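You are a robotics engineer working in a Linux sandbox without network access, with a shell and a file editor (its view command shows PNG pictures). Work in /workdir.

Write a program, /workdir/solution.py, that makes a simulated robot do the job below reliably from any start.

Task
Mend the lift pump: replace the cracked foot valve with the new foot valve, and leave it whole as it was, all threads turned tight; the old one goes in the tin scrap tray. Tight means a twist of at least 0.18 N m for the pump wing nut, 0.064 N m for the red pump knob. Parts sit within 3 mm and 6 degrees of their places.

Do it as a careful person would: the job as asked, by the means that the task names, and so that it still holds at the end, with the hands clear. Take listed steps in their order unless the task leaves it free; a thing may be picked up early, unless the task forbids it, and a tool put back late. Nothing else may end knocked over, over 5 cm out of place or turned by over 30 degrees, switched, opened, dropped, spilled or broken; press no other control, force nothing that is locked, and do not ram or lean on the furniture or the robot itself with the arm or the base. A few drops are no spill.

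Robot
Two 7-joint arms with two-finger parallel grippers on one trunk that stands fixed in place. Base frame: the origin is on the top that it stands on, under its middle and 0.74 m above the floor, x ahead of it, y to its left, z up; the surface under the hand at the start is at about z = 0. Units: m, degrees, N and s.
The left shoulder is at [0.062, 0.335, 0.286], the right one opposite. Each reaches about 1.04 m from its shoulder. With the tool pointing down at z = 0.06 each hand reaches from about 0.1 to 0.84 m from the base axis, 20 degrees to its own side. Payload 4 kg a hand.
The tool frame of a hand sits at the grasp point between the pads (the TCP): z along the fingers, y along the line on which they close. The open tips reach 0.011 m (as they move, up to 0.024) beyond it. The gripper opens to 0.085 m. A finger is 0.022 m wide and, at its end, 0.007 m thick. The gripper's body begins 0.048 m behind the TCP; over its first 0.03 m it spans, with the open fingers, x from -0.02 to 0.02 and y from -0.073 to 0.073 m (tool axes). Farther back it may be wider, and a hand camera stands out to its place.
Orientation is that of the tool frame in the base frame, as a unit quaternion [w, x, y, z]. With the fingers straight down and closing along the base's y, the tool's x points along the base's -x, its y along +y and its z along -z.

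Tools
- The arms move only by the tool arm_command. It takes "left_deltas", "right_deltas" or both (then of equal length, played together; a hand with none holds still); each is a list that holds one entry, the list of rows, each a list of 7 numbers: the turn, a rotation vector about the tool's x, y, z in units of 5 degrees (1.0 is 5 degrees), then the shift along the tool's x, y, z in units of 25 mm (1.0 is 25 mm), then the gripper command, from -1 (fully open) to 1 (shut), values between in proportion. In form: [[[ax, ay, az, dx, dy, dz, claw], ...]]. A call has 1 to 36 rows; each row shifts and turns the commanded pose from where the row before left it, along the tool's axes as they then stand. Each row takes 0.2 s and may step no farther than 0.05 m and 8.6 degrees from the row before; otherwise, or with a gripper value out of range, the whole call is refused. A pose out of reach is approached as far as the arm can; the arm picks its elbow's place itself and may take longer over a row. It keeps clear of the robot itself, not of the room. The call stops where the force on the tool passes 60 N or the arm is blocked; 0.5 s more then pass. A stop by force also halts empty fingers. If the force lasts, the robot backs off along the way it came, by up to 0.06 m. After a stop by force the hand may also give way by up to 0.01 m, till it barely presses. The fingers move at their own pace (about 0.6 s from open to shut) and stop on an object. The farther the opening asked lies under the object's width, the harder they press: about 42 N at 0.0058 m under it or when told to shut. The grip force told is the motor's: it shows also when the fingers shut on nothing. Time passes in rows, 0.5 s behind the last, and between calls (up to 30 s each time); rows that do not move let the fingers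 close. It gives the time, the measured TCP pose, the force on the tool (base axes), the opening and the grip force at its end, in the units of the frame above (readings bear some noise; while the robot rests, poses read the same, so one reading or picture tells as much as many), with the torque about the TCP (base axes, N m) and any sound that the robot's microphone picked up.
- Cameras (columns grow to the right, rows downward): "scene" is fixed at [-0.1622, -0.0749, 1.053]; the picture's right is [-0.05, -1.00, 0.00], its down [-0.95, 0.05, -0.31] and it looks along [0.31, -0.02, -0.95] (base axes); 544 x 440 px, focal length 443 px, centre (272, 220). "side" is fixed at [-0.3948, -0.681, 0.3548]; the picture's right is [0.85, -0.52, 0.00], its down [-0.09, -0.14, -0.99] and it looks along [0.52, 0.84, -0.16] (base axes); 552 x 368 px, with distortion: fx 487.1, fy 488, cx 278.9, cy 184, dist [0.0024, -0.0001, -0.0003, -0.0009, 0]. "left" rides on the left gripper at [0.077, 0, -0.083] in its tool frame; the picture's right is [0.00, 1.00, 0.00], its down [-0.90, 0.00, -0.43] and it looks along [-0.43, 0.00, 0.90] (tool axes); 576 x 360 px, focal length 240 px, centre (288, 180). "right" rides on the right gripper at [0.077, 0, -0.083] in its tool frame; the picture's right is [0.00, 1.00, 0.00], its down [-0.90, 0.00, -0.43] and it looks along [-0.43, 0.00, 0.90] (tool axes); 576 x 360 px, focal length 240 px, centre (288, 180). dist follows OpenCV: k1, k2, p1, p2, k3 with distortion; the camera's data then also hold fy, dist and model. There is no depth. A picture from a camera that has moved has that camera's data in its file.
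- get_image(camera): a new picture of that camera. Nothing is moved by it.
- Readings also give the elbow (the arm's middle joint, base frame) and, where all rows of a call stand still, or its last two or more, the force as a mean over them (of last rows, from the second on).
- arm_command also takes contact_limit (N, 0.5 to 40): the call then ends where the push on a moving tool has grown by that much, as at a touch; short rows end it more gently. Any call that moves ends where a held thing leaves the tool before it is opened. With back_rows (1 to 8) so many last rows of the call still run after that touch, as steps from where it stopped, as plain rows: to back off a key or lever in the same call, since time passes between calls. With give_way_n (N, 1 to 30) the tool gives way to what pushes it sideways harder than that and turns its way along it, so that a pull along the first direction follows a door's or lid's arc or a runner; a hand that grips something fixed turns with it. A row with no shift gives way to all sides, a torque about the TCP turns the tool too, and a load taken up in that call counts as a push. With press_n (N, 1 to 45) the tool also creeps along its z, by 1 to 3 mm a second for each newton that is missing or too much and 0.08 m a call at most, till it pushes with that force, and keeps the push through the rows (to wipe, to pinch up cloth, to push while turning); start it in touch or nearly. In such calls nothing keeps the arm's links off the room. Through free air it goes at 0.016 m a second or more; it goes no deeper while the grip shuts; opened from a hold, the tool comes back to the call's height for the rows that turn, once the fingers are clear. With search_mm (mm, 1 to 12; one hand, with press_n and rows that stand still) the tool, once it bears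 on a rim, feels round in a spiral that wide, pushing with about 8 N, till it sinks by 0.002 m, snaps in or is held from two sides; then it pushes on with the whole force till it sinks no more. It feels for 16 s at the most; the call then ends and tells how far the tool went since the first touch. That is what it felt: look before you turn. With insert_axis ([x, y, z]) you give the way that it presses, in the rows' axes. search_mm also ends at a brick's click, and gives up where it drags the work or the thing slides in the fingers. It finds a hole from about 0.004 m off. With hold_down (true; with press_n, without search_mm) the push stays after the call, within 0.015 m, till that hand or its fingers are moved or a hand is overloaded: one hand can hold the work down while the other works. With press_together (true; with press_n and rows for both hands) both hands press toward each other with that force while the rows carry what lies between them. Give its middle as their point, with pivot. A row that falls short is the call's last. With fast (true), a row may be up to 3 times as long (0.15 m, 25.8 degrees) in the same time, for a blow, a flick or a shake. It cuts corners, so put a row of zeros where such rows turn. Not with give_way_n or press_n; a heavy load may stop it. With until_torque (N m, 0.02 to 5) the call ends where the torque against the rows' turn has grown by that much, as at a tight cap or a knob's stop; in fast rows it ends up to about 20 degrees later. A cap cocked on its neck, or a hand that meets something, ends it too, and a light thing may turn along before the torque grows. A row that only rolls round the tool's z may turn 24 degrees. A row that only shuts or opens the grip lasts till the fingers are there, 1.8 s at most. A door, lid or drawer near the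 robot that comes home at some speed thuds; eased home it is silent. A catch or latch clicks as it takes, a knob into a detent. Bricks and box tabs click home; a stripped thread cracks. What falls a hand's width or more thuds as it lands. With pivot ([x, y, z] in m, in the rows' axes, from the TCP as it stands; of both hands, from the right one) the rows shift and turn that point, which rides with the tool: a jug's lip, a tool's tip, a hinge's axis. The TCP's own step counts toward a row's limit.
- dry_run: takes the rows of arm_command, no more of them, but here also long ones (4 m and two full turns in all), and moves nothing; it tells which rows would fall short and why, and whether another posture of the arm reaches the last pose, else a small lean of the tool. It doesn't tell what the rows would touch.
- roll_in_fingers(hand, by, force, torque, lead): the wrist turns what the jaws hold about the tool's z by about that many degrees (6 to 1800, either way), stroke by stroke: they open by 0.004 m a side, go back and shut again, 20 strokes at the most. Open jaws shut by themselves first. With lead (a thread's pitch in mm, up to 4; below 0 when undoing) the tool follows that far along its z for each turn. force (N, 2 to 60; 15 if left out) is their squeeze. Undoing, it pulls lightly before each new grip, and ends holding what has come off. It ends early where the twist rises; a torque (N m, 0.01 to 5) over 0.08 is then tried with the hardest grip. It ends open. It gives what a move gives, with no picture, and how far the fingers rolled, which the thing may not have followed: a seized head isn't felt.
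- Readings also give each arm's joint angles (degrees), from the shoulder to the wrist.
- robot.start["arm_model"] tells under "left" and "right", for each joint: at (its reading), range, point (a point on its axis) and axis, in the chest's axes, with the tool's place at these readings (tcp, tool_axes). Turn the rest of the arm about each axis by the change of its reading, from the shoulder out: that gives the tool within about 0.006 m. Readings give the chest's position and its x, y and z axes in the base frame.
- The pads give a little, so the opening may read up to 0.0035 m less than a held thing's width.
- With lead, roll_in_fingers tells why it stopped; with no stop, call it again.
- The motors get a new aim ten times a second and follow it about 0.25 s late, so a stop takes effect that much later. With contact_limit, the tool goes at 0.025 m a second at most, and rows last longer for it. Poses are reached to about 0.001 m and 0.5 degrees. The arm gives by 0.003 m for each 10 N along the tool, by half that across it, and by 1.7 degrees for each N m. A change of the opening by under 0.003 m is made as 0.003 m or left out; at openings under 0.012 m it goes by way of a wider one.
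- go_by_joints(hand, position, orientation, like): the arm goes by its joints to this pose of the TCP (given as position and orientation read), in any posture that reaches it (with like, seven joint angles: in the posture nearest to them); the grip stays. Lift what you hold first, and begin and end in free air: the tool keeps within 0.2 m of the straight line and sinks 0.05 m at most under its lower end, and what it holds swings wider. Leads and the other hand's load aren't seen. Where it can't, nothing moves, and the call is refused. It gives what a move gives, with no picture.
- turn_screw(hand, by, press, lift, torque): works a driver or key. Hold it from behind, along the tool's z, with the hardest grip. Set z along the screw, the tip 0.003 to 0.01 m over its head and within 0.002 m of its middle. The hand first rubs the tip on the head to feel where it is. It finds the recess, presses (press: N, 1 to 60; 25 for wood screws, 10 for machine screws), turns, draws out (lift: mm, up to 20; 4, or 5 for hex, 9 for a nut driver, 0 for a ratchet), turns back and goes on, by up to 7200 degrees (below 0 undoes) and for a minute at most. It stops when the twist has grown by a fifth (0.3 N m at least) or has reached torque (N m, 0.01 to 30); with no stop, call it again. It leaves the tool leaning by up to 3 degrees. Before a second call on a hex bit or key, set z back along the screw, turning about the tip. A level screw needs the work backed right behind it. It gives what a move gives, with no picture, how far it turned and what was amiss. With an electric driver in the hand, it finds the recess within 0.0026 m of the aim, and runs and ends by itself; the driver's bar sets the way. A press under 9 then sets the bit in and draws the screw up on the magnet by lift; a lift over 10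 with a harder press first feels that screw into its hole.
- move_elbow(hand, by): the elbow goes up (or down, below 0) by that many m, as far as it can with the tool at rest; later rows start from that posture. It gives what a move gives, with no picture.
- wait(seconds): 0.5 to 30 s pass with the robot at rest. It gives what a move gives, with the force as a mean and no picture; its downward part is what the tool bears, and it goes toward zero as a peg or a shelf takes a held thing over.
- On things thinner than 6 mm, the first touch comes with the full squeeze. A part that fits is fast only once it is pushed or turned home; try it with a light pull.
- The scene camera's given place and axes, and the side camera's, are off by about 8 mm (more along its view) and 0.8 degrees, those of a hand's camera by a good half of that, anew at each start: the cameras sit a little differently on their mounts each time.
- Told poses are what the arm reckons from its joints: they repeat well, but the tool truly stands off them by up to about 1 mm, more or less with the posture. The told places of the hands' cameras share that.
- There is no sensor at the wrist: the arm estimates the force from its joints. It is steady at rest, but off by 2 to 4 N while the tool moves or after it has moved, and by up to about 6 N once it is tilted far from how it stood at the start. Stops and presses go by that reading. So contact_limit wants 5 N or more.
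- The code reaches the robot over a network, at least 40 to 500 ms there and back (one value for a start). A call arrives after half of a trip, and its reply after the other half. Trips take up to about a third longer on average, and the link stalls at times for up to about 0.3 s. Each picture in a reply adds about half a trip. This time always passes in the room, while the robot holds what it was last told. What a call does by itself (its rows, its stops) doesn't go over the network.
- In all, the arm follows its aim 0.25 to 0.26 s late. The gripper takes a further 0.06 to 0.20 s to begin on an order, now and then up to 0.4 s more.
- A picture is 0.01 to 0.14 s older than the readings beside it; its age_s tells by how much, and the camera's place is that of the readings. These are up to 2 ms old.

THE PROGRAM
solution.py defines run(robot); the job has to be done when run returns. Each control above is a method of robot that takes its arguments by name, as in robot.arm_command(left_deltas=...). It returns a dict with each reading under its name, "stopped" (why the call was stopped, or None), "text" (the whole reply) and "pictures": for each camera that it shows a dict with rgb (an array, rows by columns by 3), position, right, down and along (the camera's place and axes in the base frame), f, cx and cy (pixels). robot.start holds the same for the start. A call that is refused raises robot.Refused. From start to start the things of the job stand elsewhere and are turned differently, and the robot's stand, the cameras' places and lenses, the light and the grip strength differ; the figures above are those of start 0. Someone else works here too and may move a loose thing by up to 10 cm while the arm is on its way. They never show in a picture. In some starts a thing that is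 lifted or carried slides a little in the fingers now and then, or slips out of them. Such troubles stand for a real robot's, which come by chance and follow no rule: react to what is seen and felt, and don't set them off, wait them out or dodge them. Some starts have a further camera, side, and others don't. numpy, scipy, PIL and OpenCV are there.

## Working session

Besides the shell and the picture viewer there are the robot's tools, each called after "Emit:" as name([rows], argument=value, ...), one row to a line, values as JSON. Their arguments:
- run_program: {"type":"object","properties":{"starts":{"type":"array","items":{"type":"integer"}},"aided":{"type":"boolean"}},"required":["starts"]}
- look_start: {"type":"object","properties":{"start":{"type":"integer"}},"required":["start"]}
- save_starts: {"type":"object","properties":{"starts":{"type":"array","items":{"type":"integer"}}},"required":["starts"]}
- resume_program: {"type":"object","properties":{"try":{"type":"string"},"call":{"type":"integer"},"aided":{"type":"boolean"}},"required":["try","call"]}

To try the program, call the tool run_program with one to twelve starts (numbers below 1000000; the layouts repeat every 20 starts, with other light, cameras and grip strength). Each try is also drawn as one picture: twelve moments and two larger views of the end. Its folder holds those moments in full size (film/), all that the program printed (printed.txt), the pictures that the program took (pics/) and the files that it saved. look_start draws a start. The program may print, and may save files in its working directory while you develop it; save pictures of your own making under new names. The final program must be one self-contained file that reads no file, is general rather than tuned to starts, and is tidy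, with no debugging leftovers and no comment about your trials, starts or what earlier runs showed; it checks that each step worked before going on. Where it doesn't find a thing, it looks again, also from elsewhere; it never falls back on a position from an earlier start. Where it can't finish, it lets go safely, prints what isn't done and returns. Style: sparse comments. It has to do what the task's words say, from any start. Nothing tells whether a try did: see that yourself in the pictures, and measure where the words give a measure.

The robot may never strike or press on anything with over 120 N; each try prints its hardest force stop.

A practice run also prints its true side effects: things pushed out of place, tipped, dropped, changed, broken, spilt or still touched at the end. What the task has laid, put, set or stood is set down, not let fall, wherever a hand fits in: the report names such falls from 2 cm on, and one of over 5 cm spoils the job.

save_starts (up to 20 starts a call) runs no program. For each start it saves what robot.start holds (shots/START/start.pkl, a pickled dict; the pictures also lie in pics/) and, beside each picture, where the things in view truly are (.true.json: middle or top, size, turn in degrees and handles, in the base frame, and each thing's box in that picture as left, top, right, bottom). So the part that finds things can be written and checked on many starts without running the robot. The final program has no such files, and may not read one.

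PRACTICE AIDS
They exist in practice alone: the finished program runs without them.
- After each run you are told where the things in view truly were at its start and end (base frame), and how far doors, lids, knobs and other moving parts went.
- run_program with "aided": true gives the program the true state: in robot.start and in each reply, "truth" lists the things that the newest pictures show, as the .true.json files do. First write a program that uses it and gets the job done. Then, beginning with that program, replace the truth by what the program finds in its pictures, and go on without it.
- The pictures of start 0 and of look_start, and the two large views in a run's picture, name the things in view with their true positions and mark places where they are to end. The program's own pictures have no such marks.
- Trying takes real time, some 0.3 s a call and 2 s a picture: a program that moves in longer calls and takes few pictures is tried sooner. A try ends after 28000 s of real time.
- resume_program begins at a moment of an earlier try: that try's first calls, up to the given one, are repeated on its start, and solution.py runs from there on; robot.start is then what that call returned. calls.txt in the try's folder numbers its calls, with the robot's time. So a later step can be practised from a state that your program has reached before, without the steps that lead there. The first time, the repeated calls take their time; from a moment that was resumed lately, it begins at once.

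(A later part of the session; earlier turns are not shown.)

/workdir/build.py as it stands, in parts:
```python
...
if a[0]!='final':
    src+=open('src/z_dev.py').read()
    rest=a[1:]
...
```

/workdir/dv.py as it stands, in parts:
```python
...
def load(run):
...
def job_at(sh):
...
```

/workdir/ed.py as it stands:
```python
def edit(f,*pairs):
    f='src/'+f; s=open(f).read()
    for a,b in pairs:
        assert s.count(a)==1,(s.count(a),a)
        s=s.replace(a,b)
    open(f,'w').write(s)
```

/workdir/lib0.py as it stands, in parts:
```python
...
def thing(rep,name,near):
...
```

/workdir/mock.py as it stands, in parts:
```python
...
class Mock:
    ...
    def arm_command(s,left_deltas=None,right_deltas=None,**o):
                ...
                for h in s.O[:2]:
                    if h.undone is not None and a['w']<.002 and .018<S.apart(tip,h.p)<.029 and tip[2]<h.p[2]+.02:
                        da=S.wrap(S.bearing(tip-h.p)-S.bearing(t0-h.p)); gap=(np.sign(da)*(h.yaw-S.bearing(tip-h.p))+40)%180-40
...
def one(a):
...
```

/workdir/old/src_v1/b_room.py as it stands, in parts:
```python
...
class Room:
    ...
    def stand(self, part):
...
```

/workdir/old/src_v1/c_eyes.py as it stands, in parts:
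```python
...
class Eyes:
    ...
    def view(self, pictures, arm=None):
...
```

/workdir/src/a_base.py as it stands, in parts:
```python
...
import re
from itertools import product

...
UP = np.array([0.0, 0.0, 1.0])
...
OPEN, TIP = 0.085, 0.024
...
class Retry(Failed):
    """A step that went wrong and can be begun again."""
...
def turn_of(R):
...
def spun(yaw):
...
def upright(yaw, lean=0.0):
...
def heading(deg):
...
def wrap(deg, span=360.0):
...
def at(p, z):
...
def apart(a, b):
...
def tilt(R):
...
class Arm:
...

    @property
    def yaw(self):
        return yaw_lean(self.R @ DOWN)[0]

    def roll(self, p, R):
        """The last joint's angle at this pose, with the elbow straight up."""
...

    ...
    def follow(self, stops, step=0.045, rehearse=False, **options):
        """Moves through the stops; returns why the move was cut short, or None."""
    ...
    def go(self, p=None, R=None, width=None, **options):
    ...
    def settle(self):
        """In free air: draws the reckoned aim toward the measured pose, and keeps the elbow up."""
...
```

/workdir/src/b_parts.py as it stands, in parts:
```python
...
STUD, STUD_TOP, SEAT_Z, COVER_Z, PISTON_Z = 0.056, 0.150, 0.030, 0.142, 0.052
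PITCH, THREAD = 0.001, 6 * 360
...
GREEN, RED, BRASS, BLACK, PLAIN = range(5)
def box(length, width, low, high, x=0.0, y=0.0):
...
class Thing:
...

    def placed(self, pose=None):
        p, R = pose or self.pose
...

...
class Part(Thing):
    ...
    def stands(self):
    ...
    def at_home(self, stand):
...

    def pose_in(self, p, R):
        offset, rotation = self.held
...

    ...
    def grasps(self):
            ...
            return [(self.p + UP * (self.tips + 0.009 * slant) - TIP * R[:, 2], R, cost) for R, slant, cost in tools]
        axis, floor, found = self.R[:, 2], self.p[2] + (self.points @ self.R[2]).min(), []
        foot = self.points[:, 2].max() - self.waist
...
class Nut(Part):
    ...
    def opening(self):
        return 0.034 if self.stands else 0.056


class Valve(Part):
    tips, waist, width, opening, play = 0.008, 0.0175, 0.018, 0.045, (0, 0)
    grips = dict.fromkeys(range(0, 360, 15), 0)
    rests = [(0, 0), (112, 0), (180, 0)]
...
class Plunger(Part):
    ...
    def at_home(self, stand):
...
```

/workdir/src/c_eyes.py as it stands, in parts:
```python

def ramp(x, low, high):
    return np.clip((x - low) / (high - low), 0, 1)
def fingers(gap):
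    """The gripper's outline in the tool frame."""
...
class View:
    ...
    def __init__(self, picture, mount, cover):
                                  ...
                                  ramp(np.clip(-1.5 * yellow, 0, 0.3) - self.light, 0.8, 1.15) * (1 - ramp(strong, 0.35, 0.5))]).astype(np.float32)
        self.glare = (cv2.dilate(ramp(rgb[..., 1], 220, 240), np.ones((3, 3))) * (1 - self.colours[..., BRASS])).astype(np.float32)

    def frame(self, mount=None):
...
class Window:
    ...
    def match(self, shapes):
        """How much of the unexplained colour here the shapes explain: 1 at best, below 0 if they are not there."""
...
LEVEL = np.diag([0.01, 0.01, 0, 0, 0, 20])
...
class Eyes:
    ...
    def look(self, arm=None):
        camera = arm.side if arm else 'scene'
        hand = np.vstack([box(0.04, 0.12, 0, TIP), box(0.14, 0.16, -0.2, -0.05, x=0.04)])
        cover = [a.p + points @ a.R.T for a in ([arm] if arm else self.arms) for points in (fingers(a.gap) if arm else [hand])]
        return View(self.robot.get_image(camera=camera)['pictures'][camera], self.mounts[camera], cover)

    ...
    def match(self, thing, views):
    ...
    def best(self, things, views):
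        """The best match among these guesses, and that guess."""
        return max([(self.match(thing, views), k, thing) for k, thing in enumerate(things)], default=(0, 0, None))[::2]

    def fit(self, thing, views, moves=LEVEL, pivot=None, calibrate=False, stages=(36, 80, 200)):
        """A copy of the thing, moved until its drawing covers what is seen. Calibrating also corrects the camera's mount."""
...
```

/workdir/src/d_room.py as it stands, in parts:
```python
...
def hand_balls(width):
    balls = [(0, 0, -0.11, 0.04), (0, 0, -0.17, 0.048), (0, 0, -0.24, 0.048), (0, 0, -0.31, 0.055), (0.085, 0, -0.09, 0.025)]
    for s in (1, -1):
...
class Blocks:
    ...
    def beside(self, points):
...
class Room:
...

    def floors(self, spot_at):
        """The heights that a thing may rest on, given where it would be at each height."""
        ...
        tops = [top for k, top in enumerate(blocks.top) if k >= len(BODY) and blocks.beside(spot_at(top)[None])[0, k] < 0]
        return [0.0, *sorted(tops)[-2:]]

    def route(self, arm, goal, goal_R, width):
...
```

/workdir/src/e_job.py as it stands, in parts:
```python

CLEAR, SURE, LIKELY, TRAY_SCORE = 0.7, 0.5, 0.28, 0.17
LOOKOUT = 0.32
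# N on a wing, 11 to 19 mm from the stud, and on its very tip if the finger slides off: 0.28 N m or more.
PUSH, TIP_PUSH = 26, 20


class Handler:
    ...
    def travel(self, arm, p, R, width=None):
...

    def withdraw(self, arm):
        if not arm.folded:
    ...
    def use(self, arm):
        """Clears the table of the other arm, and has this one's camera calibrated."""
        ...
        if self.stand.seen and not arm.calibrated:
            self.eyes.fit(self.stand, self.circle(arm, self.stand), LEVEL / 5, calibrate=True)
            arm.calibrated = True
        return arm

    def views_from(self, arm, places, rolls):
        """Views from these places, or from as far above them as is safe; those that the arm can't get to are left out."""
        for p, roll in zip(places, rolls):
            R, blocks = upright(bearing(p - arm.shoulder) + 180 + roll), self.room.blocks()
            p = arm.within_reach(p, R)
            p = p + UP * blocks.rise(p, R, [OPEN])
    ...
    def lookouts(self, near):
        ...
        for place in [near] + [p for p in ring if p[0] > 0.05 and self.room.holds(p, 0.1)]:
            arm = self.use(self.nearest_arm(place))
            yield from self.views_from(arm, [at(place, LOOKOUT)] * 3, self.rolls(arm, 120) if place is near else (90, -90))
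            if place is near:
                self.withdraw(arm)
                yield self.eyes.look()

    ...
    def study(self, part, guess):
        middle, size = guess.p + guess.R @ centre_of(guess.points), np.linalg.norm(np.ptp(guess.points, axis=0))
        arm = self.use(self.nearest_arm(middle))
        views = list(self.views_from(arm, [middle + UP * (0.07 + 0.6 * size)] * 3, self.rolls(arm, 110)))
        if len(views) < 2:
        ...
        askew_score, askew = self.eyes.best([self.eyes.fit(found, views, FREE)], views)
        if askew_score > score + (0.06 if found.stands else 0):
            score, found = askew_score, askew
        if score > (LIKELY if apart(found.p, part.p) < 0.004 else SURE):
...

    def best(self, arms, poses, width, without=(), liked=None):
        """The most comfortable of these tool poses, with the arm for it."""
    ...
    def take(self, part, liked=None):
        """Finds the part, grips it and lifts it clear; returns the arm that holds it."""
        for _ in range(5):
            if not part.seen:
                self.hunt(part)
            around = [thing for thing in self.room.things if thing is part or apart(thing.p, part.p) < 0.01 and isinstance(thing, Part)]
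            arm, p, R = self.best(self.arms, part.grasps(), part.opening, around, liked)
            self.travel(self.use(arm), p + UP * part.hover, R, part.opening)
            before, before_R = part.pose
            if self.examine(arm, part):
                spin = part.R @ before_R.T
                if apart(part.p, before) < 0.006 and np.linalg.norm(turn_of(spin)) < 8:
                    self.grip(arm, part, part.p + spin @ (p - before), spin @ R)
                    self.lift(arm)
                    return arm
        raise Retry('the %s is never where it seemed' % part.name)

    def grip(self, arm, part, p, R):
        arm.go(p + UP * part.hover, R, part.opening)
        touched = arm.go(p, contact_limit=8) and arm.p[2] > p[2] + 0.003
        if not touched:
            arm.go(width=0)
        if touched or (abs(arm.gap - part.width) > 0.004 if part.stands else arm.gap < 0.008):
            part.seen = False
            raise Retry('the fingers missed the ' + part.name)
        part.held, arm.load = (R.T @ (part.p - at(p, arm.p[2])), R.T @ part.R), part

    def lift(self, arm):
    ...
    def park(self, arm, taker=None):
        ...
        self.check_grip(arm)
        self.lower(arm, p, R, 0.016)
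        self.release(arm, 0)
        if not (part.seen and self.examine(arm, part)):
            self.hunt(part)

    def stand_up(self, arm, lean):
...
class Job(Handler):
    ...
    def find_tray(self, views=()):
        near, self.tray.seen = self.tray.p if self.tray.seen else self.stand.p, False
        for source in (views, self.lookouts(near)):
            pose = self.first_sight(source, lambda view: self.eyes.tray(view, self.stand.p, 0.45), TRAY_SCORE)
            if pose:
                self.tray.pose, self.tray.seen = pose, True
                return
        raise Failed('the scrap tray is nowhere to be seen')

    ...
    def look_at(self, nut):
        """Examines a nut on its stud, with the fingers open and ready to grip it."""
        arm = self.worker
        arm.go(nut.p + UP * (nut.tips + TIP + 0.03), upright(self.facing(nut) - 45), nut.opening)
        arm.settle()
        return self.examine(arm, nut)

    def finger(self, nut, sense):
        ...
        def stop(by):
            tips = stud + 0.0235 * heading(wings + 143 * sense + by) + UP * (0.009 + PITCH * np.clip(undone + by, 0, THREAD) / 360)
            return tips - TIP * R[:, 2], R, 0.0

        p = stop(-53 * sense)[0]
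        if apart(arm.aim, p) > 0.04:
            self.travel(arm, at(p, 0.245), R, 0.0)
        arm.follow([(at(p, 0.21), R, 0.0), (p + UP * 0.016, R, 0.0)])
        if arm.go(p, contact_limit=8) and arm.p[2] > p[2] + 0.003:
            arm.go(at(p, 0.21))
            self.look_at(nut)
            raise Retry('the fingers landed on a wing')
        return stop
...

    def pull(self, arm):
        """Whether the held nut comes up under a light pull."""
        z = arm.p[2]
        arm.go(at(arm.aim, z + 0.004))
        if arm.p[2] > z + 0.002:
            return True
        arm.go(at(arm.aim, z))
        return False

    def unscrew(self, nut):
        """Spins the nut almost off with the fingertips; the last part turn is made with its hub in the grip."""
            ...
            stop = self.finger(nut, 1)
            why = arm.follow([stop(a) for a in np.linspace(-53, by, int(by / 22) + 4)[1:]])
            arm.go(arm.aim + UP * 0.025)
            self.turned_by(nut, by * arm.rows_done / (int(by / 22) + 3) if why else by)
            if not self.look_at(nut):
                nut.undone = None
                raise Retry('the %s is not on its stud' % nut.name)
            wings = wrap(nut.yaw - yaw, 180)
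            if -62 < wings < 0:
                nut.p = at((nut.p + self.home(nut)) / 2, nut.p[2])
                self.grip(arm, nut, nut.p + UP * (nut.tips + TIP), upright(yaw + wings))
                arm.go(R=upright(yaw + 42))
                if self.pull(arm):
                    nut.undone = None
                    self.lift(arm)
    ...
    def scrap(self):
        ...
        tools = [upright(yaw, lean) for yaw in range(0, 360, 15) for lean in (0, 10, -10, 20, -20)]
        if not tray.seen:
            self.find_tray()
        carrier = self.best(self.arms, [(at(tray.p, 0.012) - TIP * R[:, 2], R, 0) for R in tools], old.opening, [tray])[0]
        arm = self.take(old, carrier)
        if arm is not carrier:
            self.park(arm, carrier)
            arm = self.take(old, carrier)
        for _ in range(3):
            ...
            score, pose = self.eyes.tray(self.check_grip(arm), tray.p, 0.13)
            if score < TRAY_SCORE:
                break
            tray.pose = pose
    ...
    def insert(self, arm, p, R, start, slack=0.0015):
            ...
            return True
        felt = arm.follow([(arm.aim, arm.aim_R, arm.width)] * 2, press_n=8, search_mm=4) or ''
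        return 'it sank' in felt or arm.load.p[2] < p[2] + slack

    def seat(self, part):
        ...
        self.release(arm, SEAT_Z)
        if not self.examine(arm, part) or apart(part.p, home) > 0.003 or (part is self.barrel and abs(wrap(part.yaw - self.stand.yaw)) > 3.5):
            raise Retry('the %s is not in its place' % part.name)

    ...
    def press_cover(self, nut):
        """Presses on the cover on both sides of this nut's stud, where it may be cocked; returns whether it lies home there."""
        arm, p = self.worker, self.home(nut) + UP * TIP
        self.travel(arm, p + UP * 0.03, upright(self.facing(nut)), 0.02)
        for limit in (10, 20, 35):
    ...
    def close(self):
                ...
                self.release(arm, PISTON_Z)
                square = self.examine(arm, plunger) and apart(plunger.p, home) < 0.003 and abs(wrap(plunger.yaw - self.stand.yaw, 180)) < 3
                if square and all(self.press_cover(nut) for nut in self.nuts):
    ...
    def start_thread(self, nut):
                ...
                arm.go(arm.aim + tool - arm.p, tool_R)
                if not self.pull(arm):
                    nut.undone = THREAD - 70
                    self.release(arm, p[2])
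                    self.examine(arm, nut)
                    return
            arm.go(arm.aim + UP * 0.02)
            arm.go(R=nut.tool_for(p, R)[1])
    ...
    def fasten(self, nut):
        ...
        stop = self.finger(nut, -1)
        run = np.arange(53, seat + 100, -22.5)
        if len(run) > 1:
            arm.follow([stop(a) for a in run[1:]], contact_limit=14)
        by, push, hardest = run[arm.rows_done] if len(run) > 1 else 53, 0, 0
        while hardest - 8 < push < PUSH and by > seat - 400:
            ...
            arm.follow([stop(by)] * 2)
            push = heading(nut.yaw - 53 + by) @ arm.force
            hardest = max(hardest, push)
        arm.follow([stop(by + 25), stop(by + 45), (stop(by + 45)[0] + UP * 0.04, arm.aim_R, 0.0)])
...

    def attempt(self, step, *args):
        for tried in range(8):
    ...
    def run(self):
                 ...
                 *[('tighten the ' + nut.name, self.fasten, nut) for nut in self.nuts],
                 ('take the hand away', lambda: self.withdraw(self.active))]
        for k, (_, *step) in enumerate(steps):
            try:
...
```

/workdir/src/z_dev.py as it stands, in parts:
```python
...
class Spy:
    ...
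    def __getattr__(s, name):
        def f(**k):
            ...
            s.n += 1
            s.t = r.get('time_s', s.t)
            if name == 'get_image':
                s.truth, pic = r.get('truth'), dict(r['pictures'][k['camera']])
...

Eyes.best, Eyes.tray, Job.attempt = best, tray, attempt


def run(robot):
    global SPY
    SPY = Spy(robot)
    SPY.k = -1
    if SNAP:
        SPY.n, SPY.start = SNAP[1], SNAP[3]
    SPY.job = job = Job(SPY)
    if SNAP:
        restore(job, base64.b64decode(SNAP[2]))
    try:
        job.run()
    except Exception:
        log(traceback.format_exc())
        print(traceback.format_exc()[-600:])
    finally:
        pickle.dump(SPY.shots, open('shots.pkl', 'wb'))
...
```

View /workdir/v/a.png

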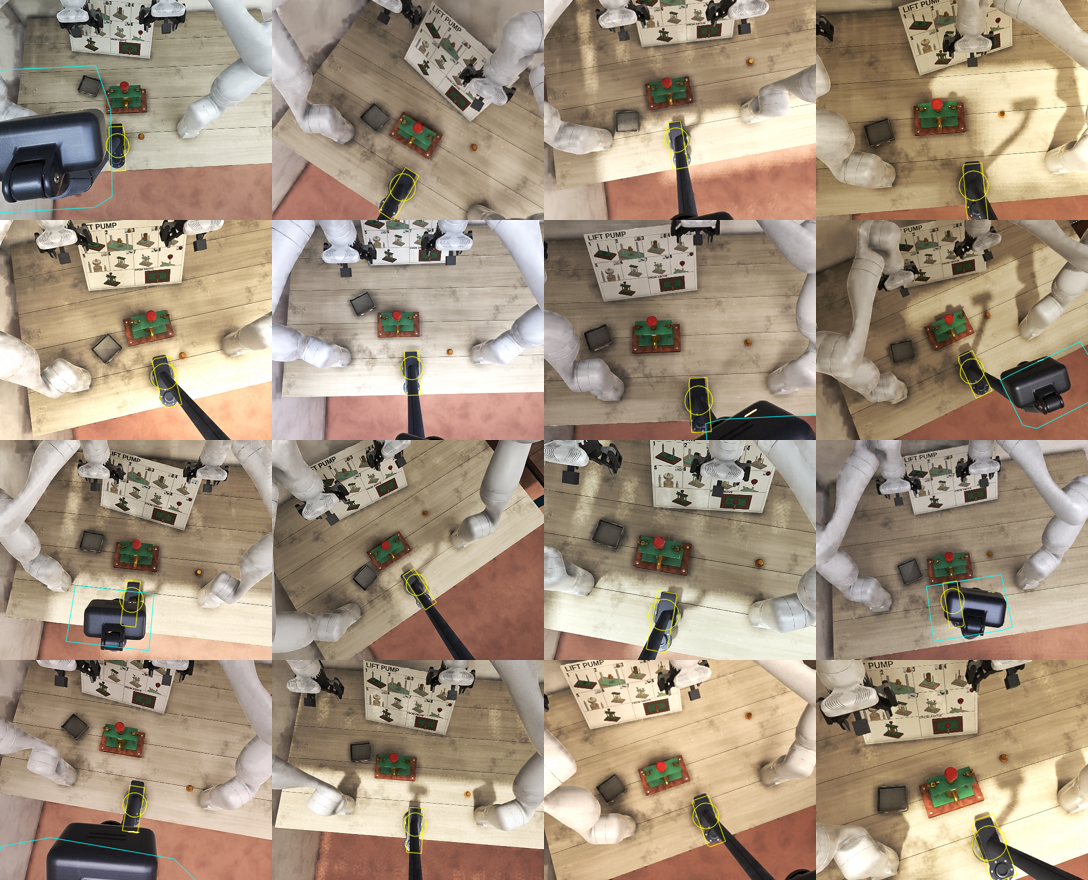

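```bash
cd /workdir; cp -r src old/src_031; cat > t11.py <<'E'
from ed import edit
edit('c_eyes.py',
("""        self.glare = (cv2.dilate(ramp(rgb[..., 1], 220, 240), np.ones((3, 3))) * (1 - self.colours[..., BRASS])).astype(np.float32)
""","""        white = np.clip(cv2.erode(rgb[..., 1], np.ones((3, 3))).max(), 190, 245)
        self.glare = (cv2.dilate(ramp(rgb[..., 1], white - 25, white - 8), np.ones((3, 3))) * (1 - self.colours[..., BRASS])).astype(np.float32)
"""),
("""        hand = np.vstack([box(0.04, 0.12, 0, TIP), box(0.14, 0.16, -0.2, -0.05, x=0.04)])
        cover = [a.p + points @ a.R.T for a in ([arm] if arm else self.arms) for points in (fingers(a.gap) if arm else [hand])]
""","""        cover = [arm.p + points @ arm.R.T for points in fingers(arm.gap)] if arm else [HEAD] + [a.p + HAND @ a.R.T for a in self.arms]
"""),
("""def ramp(x, low, high):""","""HEAD = box(0.062, 0.1, 0.86, 0.93, x=-0.14)
HAND = np.vstack([box(0.04, 0.12, 0, TIP), box(0.14, 0.16, -0.2, -0.05, x=0.04)])


def ramp(x, low, high):"""),
("""        \"\"\"The best match among these guesses, and that guess.\"\"\"
        return max([(self.match(thing, views), k, thing) for""","""        \"\"\"The best match among these guesses, and that guess. In doubt, a thing stands.\"\"\"
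        return max([(self.match(thing, views) - 0.05 * (tilt(thing.R) > 20), k, thing) for"""),
)
edit('d_room.py',
("(0.085, 0, -0.09, 0.025)]","(0.05, 0, -0.1, 0.022), (0.085, 0, -0.09, 0.025)]"),
("""    def floors(self, spot_at):""","""    def surface(self, spot):
        \"\"\"The height of the table, plate or tray floor at this place.\"\"\"
        blocks = self.blocks([thing for thing in self.things if isinstance(thing, Part)])
        return blocks.top[(blocks.beside(spot[None])[0] < -0.005) & (blocks.top <= SEAT_Z)].max(initial=0)

    def floors(self, spot_at):"""),
("        return [0.0, *sorted(tops)[-2:]]\n","        return [z for z in (0.0, *sorted(tops)[-2:]) if z > self.surface(spot_at(z)) - 0.001]\n"),
)
edit('e_job.py',
("CLEAR, SURE, LIKELY, TRAY_SCORE = 0.7, 0.5, 0.28, 0.17","CLEAR, SURE, LIKELY, FAINT = 0.7, 0.5, 0.28, 0.17"),
("""            self.eyes.fit(self.stand, self.circle(arm, self.stand), LEVEL / 5, calibrate=True)
            arm.calibrated = True
""","""            arm.calibrated = True
            self.eyes.fit(self.stand, self.circle(arm, self.stand), LEVEL / 5, calibrate=True)
"""),
("""        for p, roll in zip(places, rolls):
""","""        for p, roll in zip(places, rolls):
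            self.use(arm)
"""),
("""            arm = self.use(self.nearest_arm(place))
""","""            arm = self.nearest_arm(place)
"""),
("""                self.withdraw(arm)
                yield self.eyes.look()""","""                self.withdraw(self.active)
                yield self.eyes.look()"""),
("""        arm = self.use(self.nearest_arm(middle))
""","""        arm = self.nearest_arm(middle)
"""),
("""        if askew_score > score + (0.06 if found.stands else 0):
""","""        if askew_score > score + 0.06 * found.stands and askew.lowest > self.room.surface(middle) - 0.004:
"""),
("""    def best(self, arms, poses, width""","""    def confirm(self, arm, part):
        if not (part.seen and self.examine(arm, part)):
            self.hunt(part)

    def best(self, arms, poses, width"""),
("""        for _ in range(5):
            if not part.seen:
                self.hunt(part)
""","""        for _ in range(5):
            before, unmoved = part.p, False
            if not part.seen:
                self.hunt(part)
                unmoved = np.linalg.norm(part.p - before) < 0.008
"""),
("""            if self.examine(arm, part):
                spin = part.R @ before_R.T
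                if apart(part.p, before) < 0.006 and np.linalg.norm(turn_of(spin)) < 8:
                    self.grip(arm, part, part.p + spin @ (p - before), spin @ R)
                    self.lift(arm)
                    return arm
        raise Retry('the %s is never where it seemed' % part.name)

    def grip(self, arm, part, p, R):
        arm.go(p + UP * part.hover, R, part.opening)
        touched = arm.go(p, contact_limit=8) and arm.p[2] > p[2] + 0.003
        if not touched:
            arm.go(width=0)
        if touched or (abs(arm.gap - part.width) > 0.004 if part.stands else arm.gap < 0.008):
            part.seen = False
            raise Retry('the fingers missed the ' + part.name)
        part.held, arm.load = (R.T @ (part.p - at(p, arm.p[2])), R.T @ part.R), part
""","""            part.seen = self.examine(arm, part) or unmoved
            spin = part.R @ before_R.T
            if part.seen and apart(part.p, before) < 0.006 and np.linalg.norm(turn_of(spin)) < 8:
                self.grip(arm, part, part.p + spin @ (p - before), spin @ R)
                if not self.pull(arm, 0.008):
                    self.release(arm, part.lowest)
                    part.stuck(self.stand)
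                    raise Retry('the %s is stuck' % part.name)
                self.lift(arm)
                return arm
        raise Retry('the %s is never where it seemed' % part.name)

    def grip(self, arm, part, p, R):
        self.approach(arm, p + UP * part.hover, R, part.opening)
        touched = arm.go(p, contact_limit=8) and arm.p[2] > p[2] + 0.003
        if not touched:
            arm.go(width=0)
        least, most = (part.width - 0.004, part.width) if part.stands else (0.008, np.ptp(part.points @ part.R.T @ R[:, 1]))
        if touched or not least < arm.gap < most + 0.004:
            part.seen = False
            raise Retry('the fingers missed the ' + part.name)
        part.held, arm.load = (R.T @ (part.p - at(p, arm.p[2])), R.T @ part.R), part

    def pull(self, arm, by):
        \"\"\"Whether the held part comes up under a light pull.\"\"\"
        z = arm.p[2]
        arm.go(at(arm.aim, z + by))
        if arm.p[2] > z + by / 2:
            return True
        arm.go(at(arm.aim, z))
        return False
"""),
("""    def pull(self, arm):
        \"\"\"Whether the held nut comes up under a light pull.\"\"\"
        z = arm.p[2]
        arm.go(at(arm.aim, z + 0.004))
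        if arm.p[2] > z + 0.002:
            return True
        arm.go(at(arm.aim, z))
        return False

""",""),
("                if self.pull(arm):\n","                if self.pull(arm, 0.004):\n"),
("""    def withdraw(self, arm):""","""    def approach(self, arm, p, R, width):
        if apart(self.use(arm).aim, p) > 0.04 or np.linalg.norm(turn_of(arm.aim_R.T @ R)) > 60:
            self.travel(arm, p, R, width)
        else:
            arm.go(p, R, width)

    def withdraw(self, arm):"""),
("""        self.lower(arm, p, R, 0.016)
        self.release(arm, 0)
        if not (part.seen and self.examine(arm, part)):
            self.hunt(part)
""","""        self.lower(arm, p, R, 0.028)
        self.release(arm, 0)
        self.confirm(arm, part)
"""),
("""        for source in (views, self.lookouts(near)):
            pose = self.first_sight(source, lambda view: self.eyes.tray(view, self.stand.p, 0.45), TRAY_SCORE)
            if pose:
                self.tray.pose, self.tray.seen = pose, True
                return
""","""        for view in chain(views, self.lookouts(near)):
            score, rough = self.eyes.tray(view, self.stand.p, 0.45)
            if score > FAINT:
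                close = self.views_from(self.active, [at(rough[0], 0.16)] * 2, self.rolls(self.active, 60)[1:])
                pose = self.first_sight(close, lambda view: self.eyes.tray(view, rough[0], 0.04), LIKELY)
                if pose:
                    self.tray.pose, self.tray.seen = pose, True
                    return
"""),
("""        \"\"\"Examines a nut on its stud, with the fingers open and ready to grip it.\"\"\"
        arm = self.worker
        arm.go(nut.p + UP * (nut.tips + TIP + 0.03), upright(self.facing(nut) - 45), nut.opening)
        arm.settle()
        return self.examine(arm, nut)
""","""        \"\"\"Makes sure that the nut is on its stud, and sees how its wings stand.\"\"\"
        arm = self.worker
        arm.go(nut.p + UP * (nut.tips + TIP + 0.03), upright(self.facing(nut) - 45), nut.opening)
        arm.settle()
        self.confirm(arm, nut)
        if apart(nut.p, self.home(nut)) > 0.004 or nut.p[2] < COVER_Z - 0.01:
            nut.undone = None
            raise Retry('the %s is not on its stud' % nut.name)
        nut.pose = at((nut.p + self.home(nut)) / 2, COVER_Z + PITCH * nut.undone / 360), spun(nut.yaw)
"""),
("""            tips = stud + 0.0235 * heading(wings + 143 * sense + by) + UP * (0.009 + PITCH * np.clip(undone + by, 0, THREAD) / 360)
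""","""            way = heading(wings + 140 * sense + by)
            tips = stud + way / np.linalg.norm((way @ self.stand.R)[:2] / ORBIT, 4) + UP * (0.009 + PITCH * np.clip(undone + by, 0, THREAD) / 360)
"""),
("""        p = stop(-53 * sense)[0]
        if apart(arm.aim, p) > 0.04:
            self.travel(arm, at(p, 0.245), R, 0.0)
        arm.follow([(at(p, 0.21), R, 0.0), (p + UP * 0.016, R, 0.0)])
""","""        p = stop(-50 * sense)[0]
        self.approach(arm, at(p, 0.215), R, 0.0)
        arm.go(p + UP * 0.016)
"""),
("np.linspace(-53, by, int(by / 22) + 4)","np.linspace(-50, by, int(by / 22) + 4)"),
("""            if not self.look_at(nut):
                nut.undone = None
                raise Retry('the %s is not on its stud' % nut.name)
""","""            self.look_at(nut)
"""),
("""                nut.p = at((nut.p + self.home(nut)) / 2, nut.p[2])
                self.grip""","""                self.grip"""),
("""        if not tray.seen:
            self.find_tray()
""","""        if not tray.seen:
            self.find_tray()
        if not old.seen:
            self.hunt(old)
        if np.all(np.abs((old.p - tray.p) @ tray.R) < (0.04, 0.035, 0.03)):
            return
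"""),
("            if score < TRAY_SCORE:\n","            if score < LIKELY:\n"),
("""        felt = arm.follow([(arm.aim, arm.aim_R, arm.width)] * 2, press_n=8, search_mm=4) or ''
        return 'it sank' in felt or arm.load.p[2] < p[2] + slack
""","""        for search in [{}] * arm.load.tall + [{'search_mm': 4}]:
            felt = arm.follow([(arm.aim, arm.aim_R, arm.width)] * 3, press_n=8, **search) or ''
            if 'it sank' in felt or arm.load.p[2] < p[2] + slack:
                return True
        return False
"""),
("""        if not self.examine(arm, part) or apart(part.p, home) > 0.003 or (part is self.barrel and abs(wrap(part.yaw - self.stand.yaw)) > 3.5):
""","""        self.confirm(arm, part)
        if np.linalg.norm(part.p - home) > 0.003 or not part.stands or (part is self.barrel and abs(wrap(part.yaw - self.stand.yaw)) > 3.5):
"""),
("""        arm, p = self.worker, self.home(nut) + UP * TIP
""","""        arm, p = self.use(self.worker), self.home(nut) + UP * TIP
"""),
("""                square = self.examine(arm, plunger) and apart""","""                self.confirm(arm, plunger)
                square = apart"""),
("""                if not self.pull(arm):
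                    nut.undone = THREAD - 70
                    self.release(arm, p[2])
                    self.examine(arm, nut)
                    return
""","""                if not self.pull(arm, 0.004):
                    nut.undone = THREAD - 70
                    self.release(arm, p[2])
                    return self.look_at(nut)
"""),
("np.arange(53, seat + 100, -22.5)","np.arange(50, seat + 100, -22.5)"),
("if len(run) > 1 else 53, 0, 0","if len(run) > 1 else 50, 0, 0"),
("heading(nut.yaw - 53 + by) @ arm.force\n","heading(nut.yaw - 50 + by) @ arm.force\n            self.felt(nut, by - seat, push, by)\n"),
("""    def attempt(self, step, *args):""","""    def felt(self, *a):
        pass

    def attempt(self, step, *args):"""),
("LOOKOUT = 0.32\n","LOOKOUT = 0.32\n# Half axes of the squarish path on which the shut fingertips go round a nut's hub.\nORBIT = 0.022, 0.018\n"),
)
edit('a_base.py',("from itertools import product","from itertools import chain, product"))
edit('b_parts.py',
("""    def placed(self, pose=None):""","""    @property
    def lowest(self):
        return self.p[2] + (self.points @ self.R[2]).min()

    def placed(self, pose=None):"""),
("self.R[:, 2], self.p[2] + (self.points @ self.R[2]).min(), []","self.R[:, 2], self.lowest, []"),
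("""    def pose_in(self, p, R):""","""    def stuck(self, stand):
        self.seen = False

    def pose_in(self, p, R):"""),
("""        return 0.034 if self.stands else 0.056
""","""        return 0.034 if self.stands else 0.056

    def stuck(self, stand):
        self.seen = apart(self.p, self.at_home(stand).p) < 0.004
        self.undone = THREAD - 70 if self.seen else None
"""),
)
edit('z_dev.py',
("""            s.t = r.get('time_s', s.t)
""","""            s.t, s.reply = r.get('time_s', s.t), r if 'right_position' in r else getattr(s, 'reply', None)
"""),
("""Eyes.best, Eyes.tray, Job.attempt = best, tray, attempt
""","""Eyes.best, Eyes.tray, Job.attempt = best, tray, attempt
SHOOT = False


def felt(self, nut, past, push, by):
    arm, stud = self.worker, self.home(nut)
    F, T = np.array(arm.force), np.array(SPY.reply[arm.side + '_ft_torque'])
    tips, yaw = (arm.p + TIP * arm.R[:, 2] - stud) @ self.stand.R * 1000, ''
    if SHOOT and (push > 3 or past < 30):
        SPY.tag = 'felt'
        self.eyes.look(arm)
        o = [o for o in SPY.truth if 'wing nut' in o['name'] and apart(o['centre'], stud) < 0.01]
        yaw = o and 'true %.0f bel %.0f' % (wrap(o[0]['yaw'] - self.stand.yaw, 180), wrap(nut.yaw + by - self.stand.yaw, 180))
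    log('   felt %.0f push %.1f F%s Tz %.2f twist %.2f tips %s' % (past, push, np.round(F @ self.stand.R, 1), T[2], (T + np.cross(arm.p - stud, F))[2], np.round(tips, 1)), yaw)


Job.felt = felt
"""))
E
python3 t11.py; export OMP_NUM_THREADS=1 OPENBLAS_NUM_THREADS=1; python3 ev2.py nut valve; sed -i 's/.018<S.apart(tip,h.p)<.029/.015<S.apart(tip,h.p)<.029/' mock.py; python3 mock.py "range(20)"
```

```text
check_grip cracked valve table n 17 med 0.77 xy 1.41/2.6(0260:103) yaw 0.0/0.0 0.73(03023:103) 0.74(03112:105) 0.75(03117:105)
check_grip new valve pump      n 17 med 0.89 xy 1.21/2.2(0302:152) yaw 0.0/0.0 0.61(0304:213) 0.65(03023:132) 0.65(03125:151)
check_grip new valve table     n 10 med 0.84 xy 1.21/2.2(0304:166) yaw 0.0/0.0 0.59(0304:166) 0.78(0304:194) 0.79(03023:117)
check_grip nut pump            n 36 med 0.87 xy 1.09/1.9(03125:208) yaw 1.7/4.2 0.74(0306:373) 0.75(03127:177) 0.78(03112:175)
check_grip nut table           n 45 med 0.89 xy 1.06/2.8(0263:61) yaw 3.4/19.2 0.50(03010:187) 0.66(0263:61) 0.80(0319:36)
examine cracked valve pump     n 19 med 0.76 xy 1.29/2.5(03117:98) yaw 0.0/0.0 0.33(03125:98) 0.39(0263:99) 0.46(03118:98)
examine cracked valve table    n  5 med 0.65 xy 3.40/6.2(03114:217) yaw 0.0/0.0 0.60(03114:142) 0.63(03114:217) 0.65(03114:176)
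examine new valve pump         n 17 med 0.90 xy 1.03/2.1(0260:124) yaw 0.0/0.0 0.59(03023:137) 0.76(03119:124) 0.78(03112:124)
examine new valve table        n 37 med 0.87 xy 1.07/2.2(0260:111) yaw 0.0/0.0 0.59(03023:122) 0.63(03118:112) 0.64(03023:125)
examine nut pump               n 80 med 0.86 xy 1.08/2.4(0260:25) yaw 0.7/1.9 0.66(03127:185) 0.72(03125:252) 0.73(0260:49)
examine nut table              n 88 med 0.91 xy 1.06/2.4(0260:63) yaw 0.6/2.1 -0.77(0319:225) -0.76(0319:41) -0.65(0319:195)
0 OK t406 p35 c216 g10 10s   
1 OK t410 p35 c216 g10 10s   
3 OK t421 p38 c229 g11 12s   
4 OK t413 p35 c216 g10 11s   
5 OK t462 p41 c243 g11 12s   
2 ['new', 'n1 loose', 'n2 loose', 'old'] t111 p17 c52 g0 41s   Stopped, as the scrap tray is nowhere to be seen. 
6 OK t428 p38 c229 g11 11s   
7 OK t402 p35 c216 g10 10s   
8 OK t427 p38 c229 g11 12s   
9 OK t424 p38 c229 g11 11s   
11 OK t433 p38 c229 g11 12s   
10 OK t397 p35 c216 g10 19s   
12 OK t429 p38 c229 g11 11s   
13 OK t471 p41 c243 g11 12s   
14 OK t423 p38 c229 g11 12s   
15 OK t433 p38 c229 g11 12s   
16 OK t465 p41 c243 g11 12s   
17 OK t415 p35 c216 g10 11s   
18 OK t404 p35 c216 g10 11s   
19 OK t409 p35 c216 g10 10s   
```

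```bash
cd /workdir; export OMP_NUM_THREADS=1 OPENBLAS_NUM_THREADS=1; python3 sh.py 0319:225:30 0319:41:30 0319:195:30 03117:140:50; cat dbg.py | head -30; python3 - <<'E'
from dv import *
S=load('031_start9')
for n in (225,41):
    job,v=job_at(S[n]); g=cv2.GaussianBlur(v.rgb.astype(np.float32),(0,0),.6)[...,1]; e=cv2.erode(g,np.ones((3,3))); print(e.max(),np.unravel_index(e.argmax(),e.shape),g.max())
    c=v.project(job.nuts[0].p+UP*.011).astype(int); print(v.glare[c[1],c[0]-12:c[0]+13].round(1), v.colours[c[1],c[0]-12:c[0]+13,BRASS].round(1))
E
```

```text
import mock,sys,numpy as np
S=mock.S; _b=S.Handler.best
def best(self,arms,poses,width,without=(),liked=None):
    try: return _b(self,arms,poses,width,without,liked)
    except S.Failed:
        B=self.room.blocks(without); t=without[0]; m=self.robot
        print('  ',t.name,np.round(t.p*1000),round(S.tilt(t.R)),round(S.bearing(t.R[:,2])),'pump',np.round(self.stand.p*1000),[(a.side,max([round(B.clearance(p,R,width)*1000) for p,R,c in poses if a.reaches(p,R) and a.reaches(p+S.UP*.05,R)],default=None)) for a in arms],'near',[(o.name,round(S.apart(o.p,t.p)*1000)) for o in self.room.known([t]) if S.apart(o.p,t.p)<.2],file=sys.stderr)
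        raise
S.Handler.best=best
_s=S.Handler.study
def study(self,part,g):
    r=_s(self,part,g); o=min(self.robot.O,key=lambda o:S.apart(o.p,part.p))
    print('   study',r,part.name,np.round(part.p*1000),round(S.tilt(part.R)),round(S.bearing(part.R[:,2])),'true',o.name,np.round(o.p*1000),round(S.tilt(o.R)),round(S.bearing(o.R[:,2])),file=sys.stderr); study.n+=1
    if study.n>3: raise KeyError
    return r
S.Handler.study=study
for n in eval(sys.argv[1]): study.n=0; print(n,file=sys.stderr); sys.stdout=open('/dev/null','w'); mock.one((n,sys.argv[2],False))
225.8248 (np.int64(182), np.int64(276)) 232.13287
[0.  0.1 1.  1.  1.  1.  1.  1.  0.8 0.  0.  0.  0.  0.  0.  0.  0.7 1.
 1.  1.  1.  1.  1.  0.4 0. ] [0.  0.  0.  0.  0.  0.  0.  0.  0.  0.  0.1 1.  1.  1.  0.9 0.  0.  0.
 0.  0.  0.  0.  0.  0.  0. ]
206.6043 (np.int64(184), np.int64(276)) 211.01587
[0.3 1.  1.  1.  1.  1.  1.  0.9 0.  0.  0.  0.  0.  0.  0.  1.  1.  1.
 1.  1.  1.  1.  0.4 0.  0. ] [0.  0.  0.  0.  0.  0.  0.  0.  0.  0.  0.  0.4 0.4 0.  0.  0.  0.  0.
 0.  0.  0.  0.  0.  0.  0. ]
```

View /workdir/v/a.png

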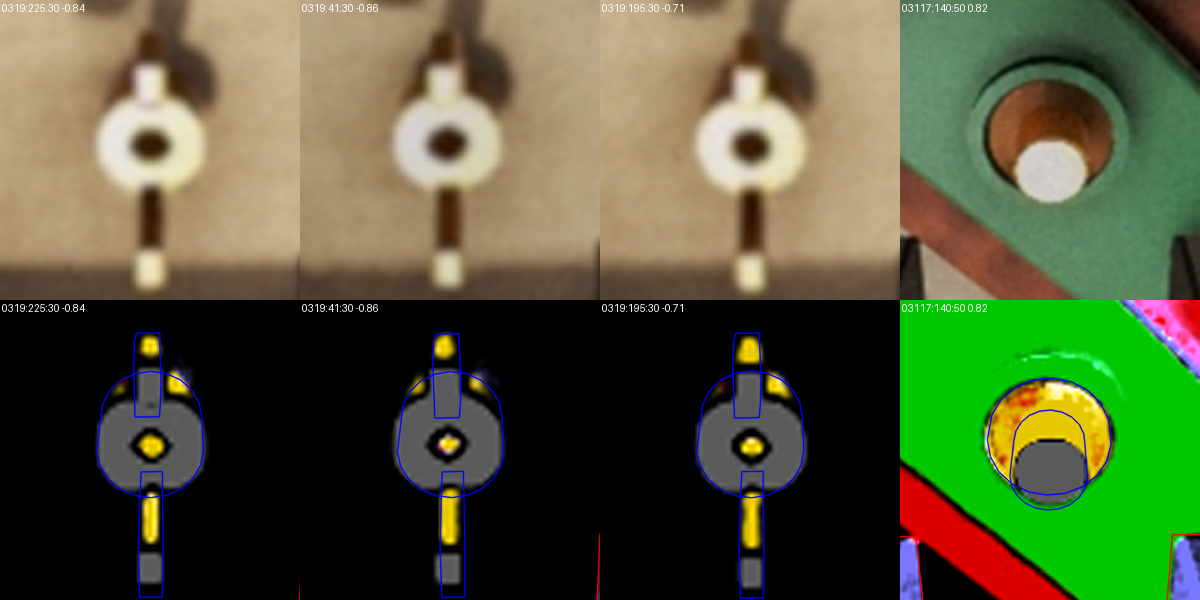

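```bash
cd /workdir; export OMP_NUM_THREADS=1 OPENBLAS_NUM_THREADS=1; cat > t11.py <<'E'
from ed import edit
edit('c_eyes.py',
("""        self.glare = (cv2.dilate(ramp(rgb[..., 1], white - 25, white - 8), np.ones((3, 3))) * (1 - self.colours[..., BRASS])).astype(np.float32)
""","""        glare, brass = cv2.dilate(ramp(rgb[..., 1], white - 25, white - 8), np.ones((3, 3))), self.colours[..., BRASS]
        glint = ramp(cv2.morphologyEx(rgb[..., 1], cv2.MORPH_TOPHAT, np.ones((35, 35))), 15, 30) * cv2.dilate(ramp(brass, 0.5, 0.9), np.ones((25, 25)))
        brass[:] = np.maximum(brass, glare * glint)
        self.glare = (glare * (1 - brass)).astype(np.float32)
"""),
("""black each pixel is beside the table.\"\"\"""","""black each pixel is beside the table.

    Glare may be brass or not; small glints next to brass are taken for brass.
    \"\"\""""))
E
python3 t11.py; python3 ev2.py; cat > t12.py <<'E'
import mock,sys,numpy as np
S=mock.S; _t=S.Eyes.tray
def tray(s,view,near,reach):
    r=_t(s,view,near,reach); print('tray',reach,round(r[0],2),r[1] and r[1][0].round(3),view.told[0].round(2)); tray.n+=1
    if tray.n==2: import cv2; cv2.imwrite('v/b.png',s.robot.last[...,::-1])
    if tray.n>8: raise KeyError
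    return r
tray.n=0; S.Eyes.tray=tray; mock.one((2,'',True))
E
python3 t12.py | cut -c1-200
```

```text
check_grip barrel pump         n 18 med 0.89 xy 1.04/2.4(0260:134) yaw 1.8/2.4 0.85(0304:228) 0.86(03128:149) 0.86(0302:167)
check_grip barrel table        n 19 med 0.90 xy 1.04/1.9(03111:91) yaw 1.8/3.2 0.87(03116:93) 0.88(03125:90) 0.88(03023:88)
check_grip cracked valve table n 17 med 0.77 xy 1.41/2.6(0260:103) yaw 0.0/0.0 0.73(03023:103) 0.74(03112:105) 0.75(03117:105)
check_grip new valve pump      n 17 med 0.90 xy 1.21/2.2(0302:152) yaw 0.0/0.0 0.76(0304:213) 0.80(03125:151) 0.80(03023:132)
check_grip new valve table     n 10 med 0.84 xy 1.25/2.2(0304:166) yaw 0.0/0.0 0.59(0304:166) 0.75(03125:132) 0.78(0304:194)
check_grip nut pump            n 36 med 0.85 xy 1.23/3.9(0304:261) yaw 2.4/9.8 0.58(0304:261) 0.74(03127:177) 0.74(0306:373)
check_grip nut table           n 45 med 0.89 xy 1.01/2.4(0260:58) yaw 3.4/19.2 0.50(03010:187) 0.67(0263:61) 0.77(0304:36)
check_grip plunger pump        n 16 med 0.85 xy 0.90/1.2(03010:152) yaw 0.6/1.1 0.80(03125:182) 0.81(03116:184) 0.81(03127:151)
check_grip plunger table       n 20 med 0.91 xy 0.98/1.8(03023:73) yaw 0.4/1.1 0.75(0304:75) 0.79(03125:75) 0.84(03127:76)
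examine barrel pump            n 40 med 0.81 xy 1.04/2.6(0260:140) yaw 0.8/1.7 0.58(03118:83) 0.65(03010:86) 0.68(03112:83)
examine barrel table           n 35 med 0.92 xy 1.25/3.5(0304:95) yaw 1.6/6.9 0.81(0304:95) 0.83(0304:221) 0.83(03116:98)
examine cracked valve pump     n 19 med 0.76 xy 1.29/2.5(03117:98) yaw 0.0/0.0 0.33(03125:98) 0.39(0263:99) 0.46(03118:98)
examine cracked valve table    n  5 med 0.65 xy 3.40/6.2(03114:217) yaw 0.0/0.0 0.60(03114:142) 0.63(03114:217) 0.65(03114:176)
examine new valve pump         n 17 med 0.91 xy 1.02/2.1(0260:124) yaw 0.0/0.0 0.77(03023:137) 0.86(0260:124) 0.86(03112:124)
examine new valve table        n 37 med 0.87 xy 1.12/2.5(03023:110) yaw 0.0/0.0 0.60(03116:128) 0.63(03118:112) 0.66(03023:110)
examine nut pump               n 80 med 0.84 xy 1.05/2.4(0260:25) yaw 2.4/19.9 0.43(03118:185) 0.47(03118:27) 0.47(03118:281)
examine nut table              n 88 med 0.92 xy 1.09/2.8(0263:66) yaw 0.6/2.9 0.64(0319:225) 0.65(0319:41) 0.66(0319:195)
examine plunger pump           n 37 med 0.88 xy 1.08/2.3(03111:174) yaw 0.5/1.3 0.79(03125:68) 0.80(0263:69) 0.81(03125:190)
examine plunger table          n 37 med 0.94 xy 1.07/2.3(03023:155) yaw 0.5/1.2 0.67(0304:80) 0.74(0304:236) 0.82(03117:80)
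tray 0.45 0.63 [0.115 0.208 0.   ] [-0.02 -0.01  1.07]
tray 0.45 0.03 [0.159 0.113 0.   ] [ 0.15 -0.01  0.38]
tray 0.45 0.53 [0.118 0.207 0.   ] [0.25 0.08 0.34]
tray 0.45 0.78 [0.115 0.208 0.   ] [0.29 0.02 0.38]
tray 0.45 0.78 [0.115 0.208 0.   ] [ 0.26 -0.06  0.4 ]
tray 0.45 0.51 [0.115 0.208 0.   ] [0.24 0.08 0.4 ]
tray 0.45 0.67 [0.115 0.208 0.   ] [ 0.13 -0.    0.4 ]
tray 0.45 0.63 [0.115 0.208 0.   ] [-0.02 -0.01  1.07]
tray 0.45 0.01 [ 0.172 -0.111  0.   ] [0.41 0.06 0.4 ]
2 ['new', 'n1 loose', 'n2 loose', 'old'] t48 p9 c24 g0 24s     File "v/sol.py", line 1167, in find_tray |     score, rough = self.eyes.tray(view, self.stand.p, 0.45) |                    ~~~~~~~~~~~~~
```

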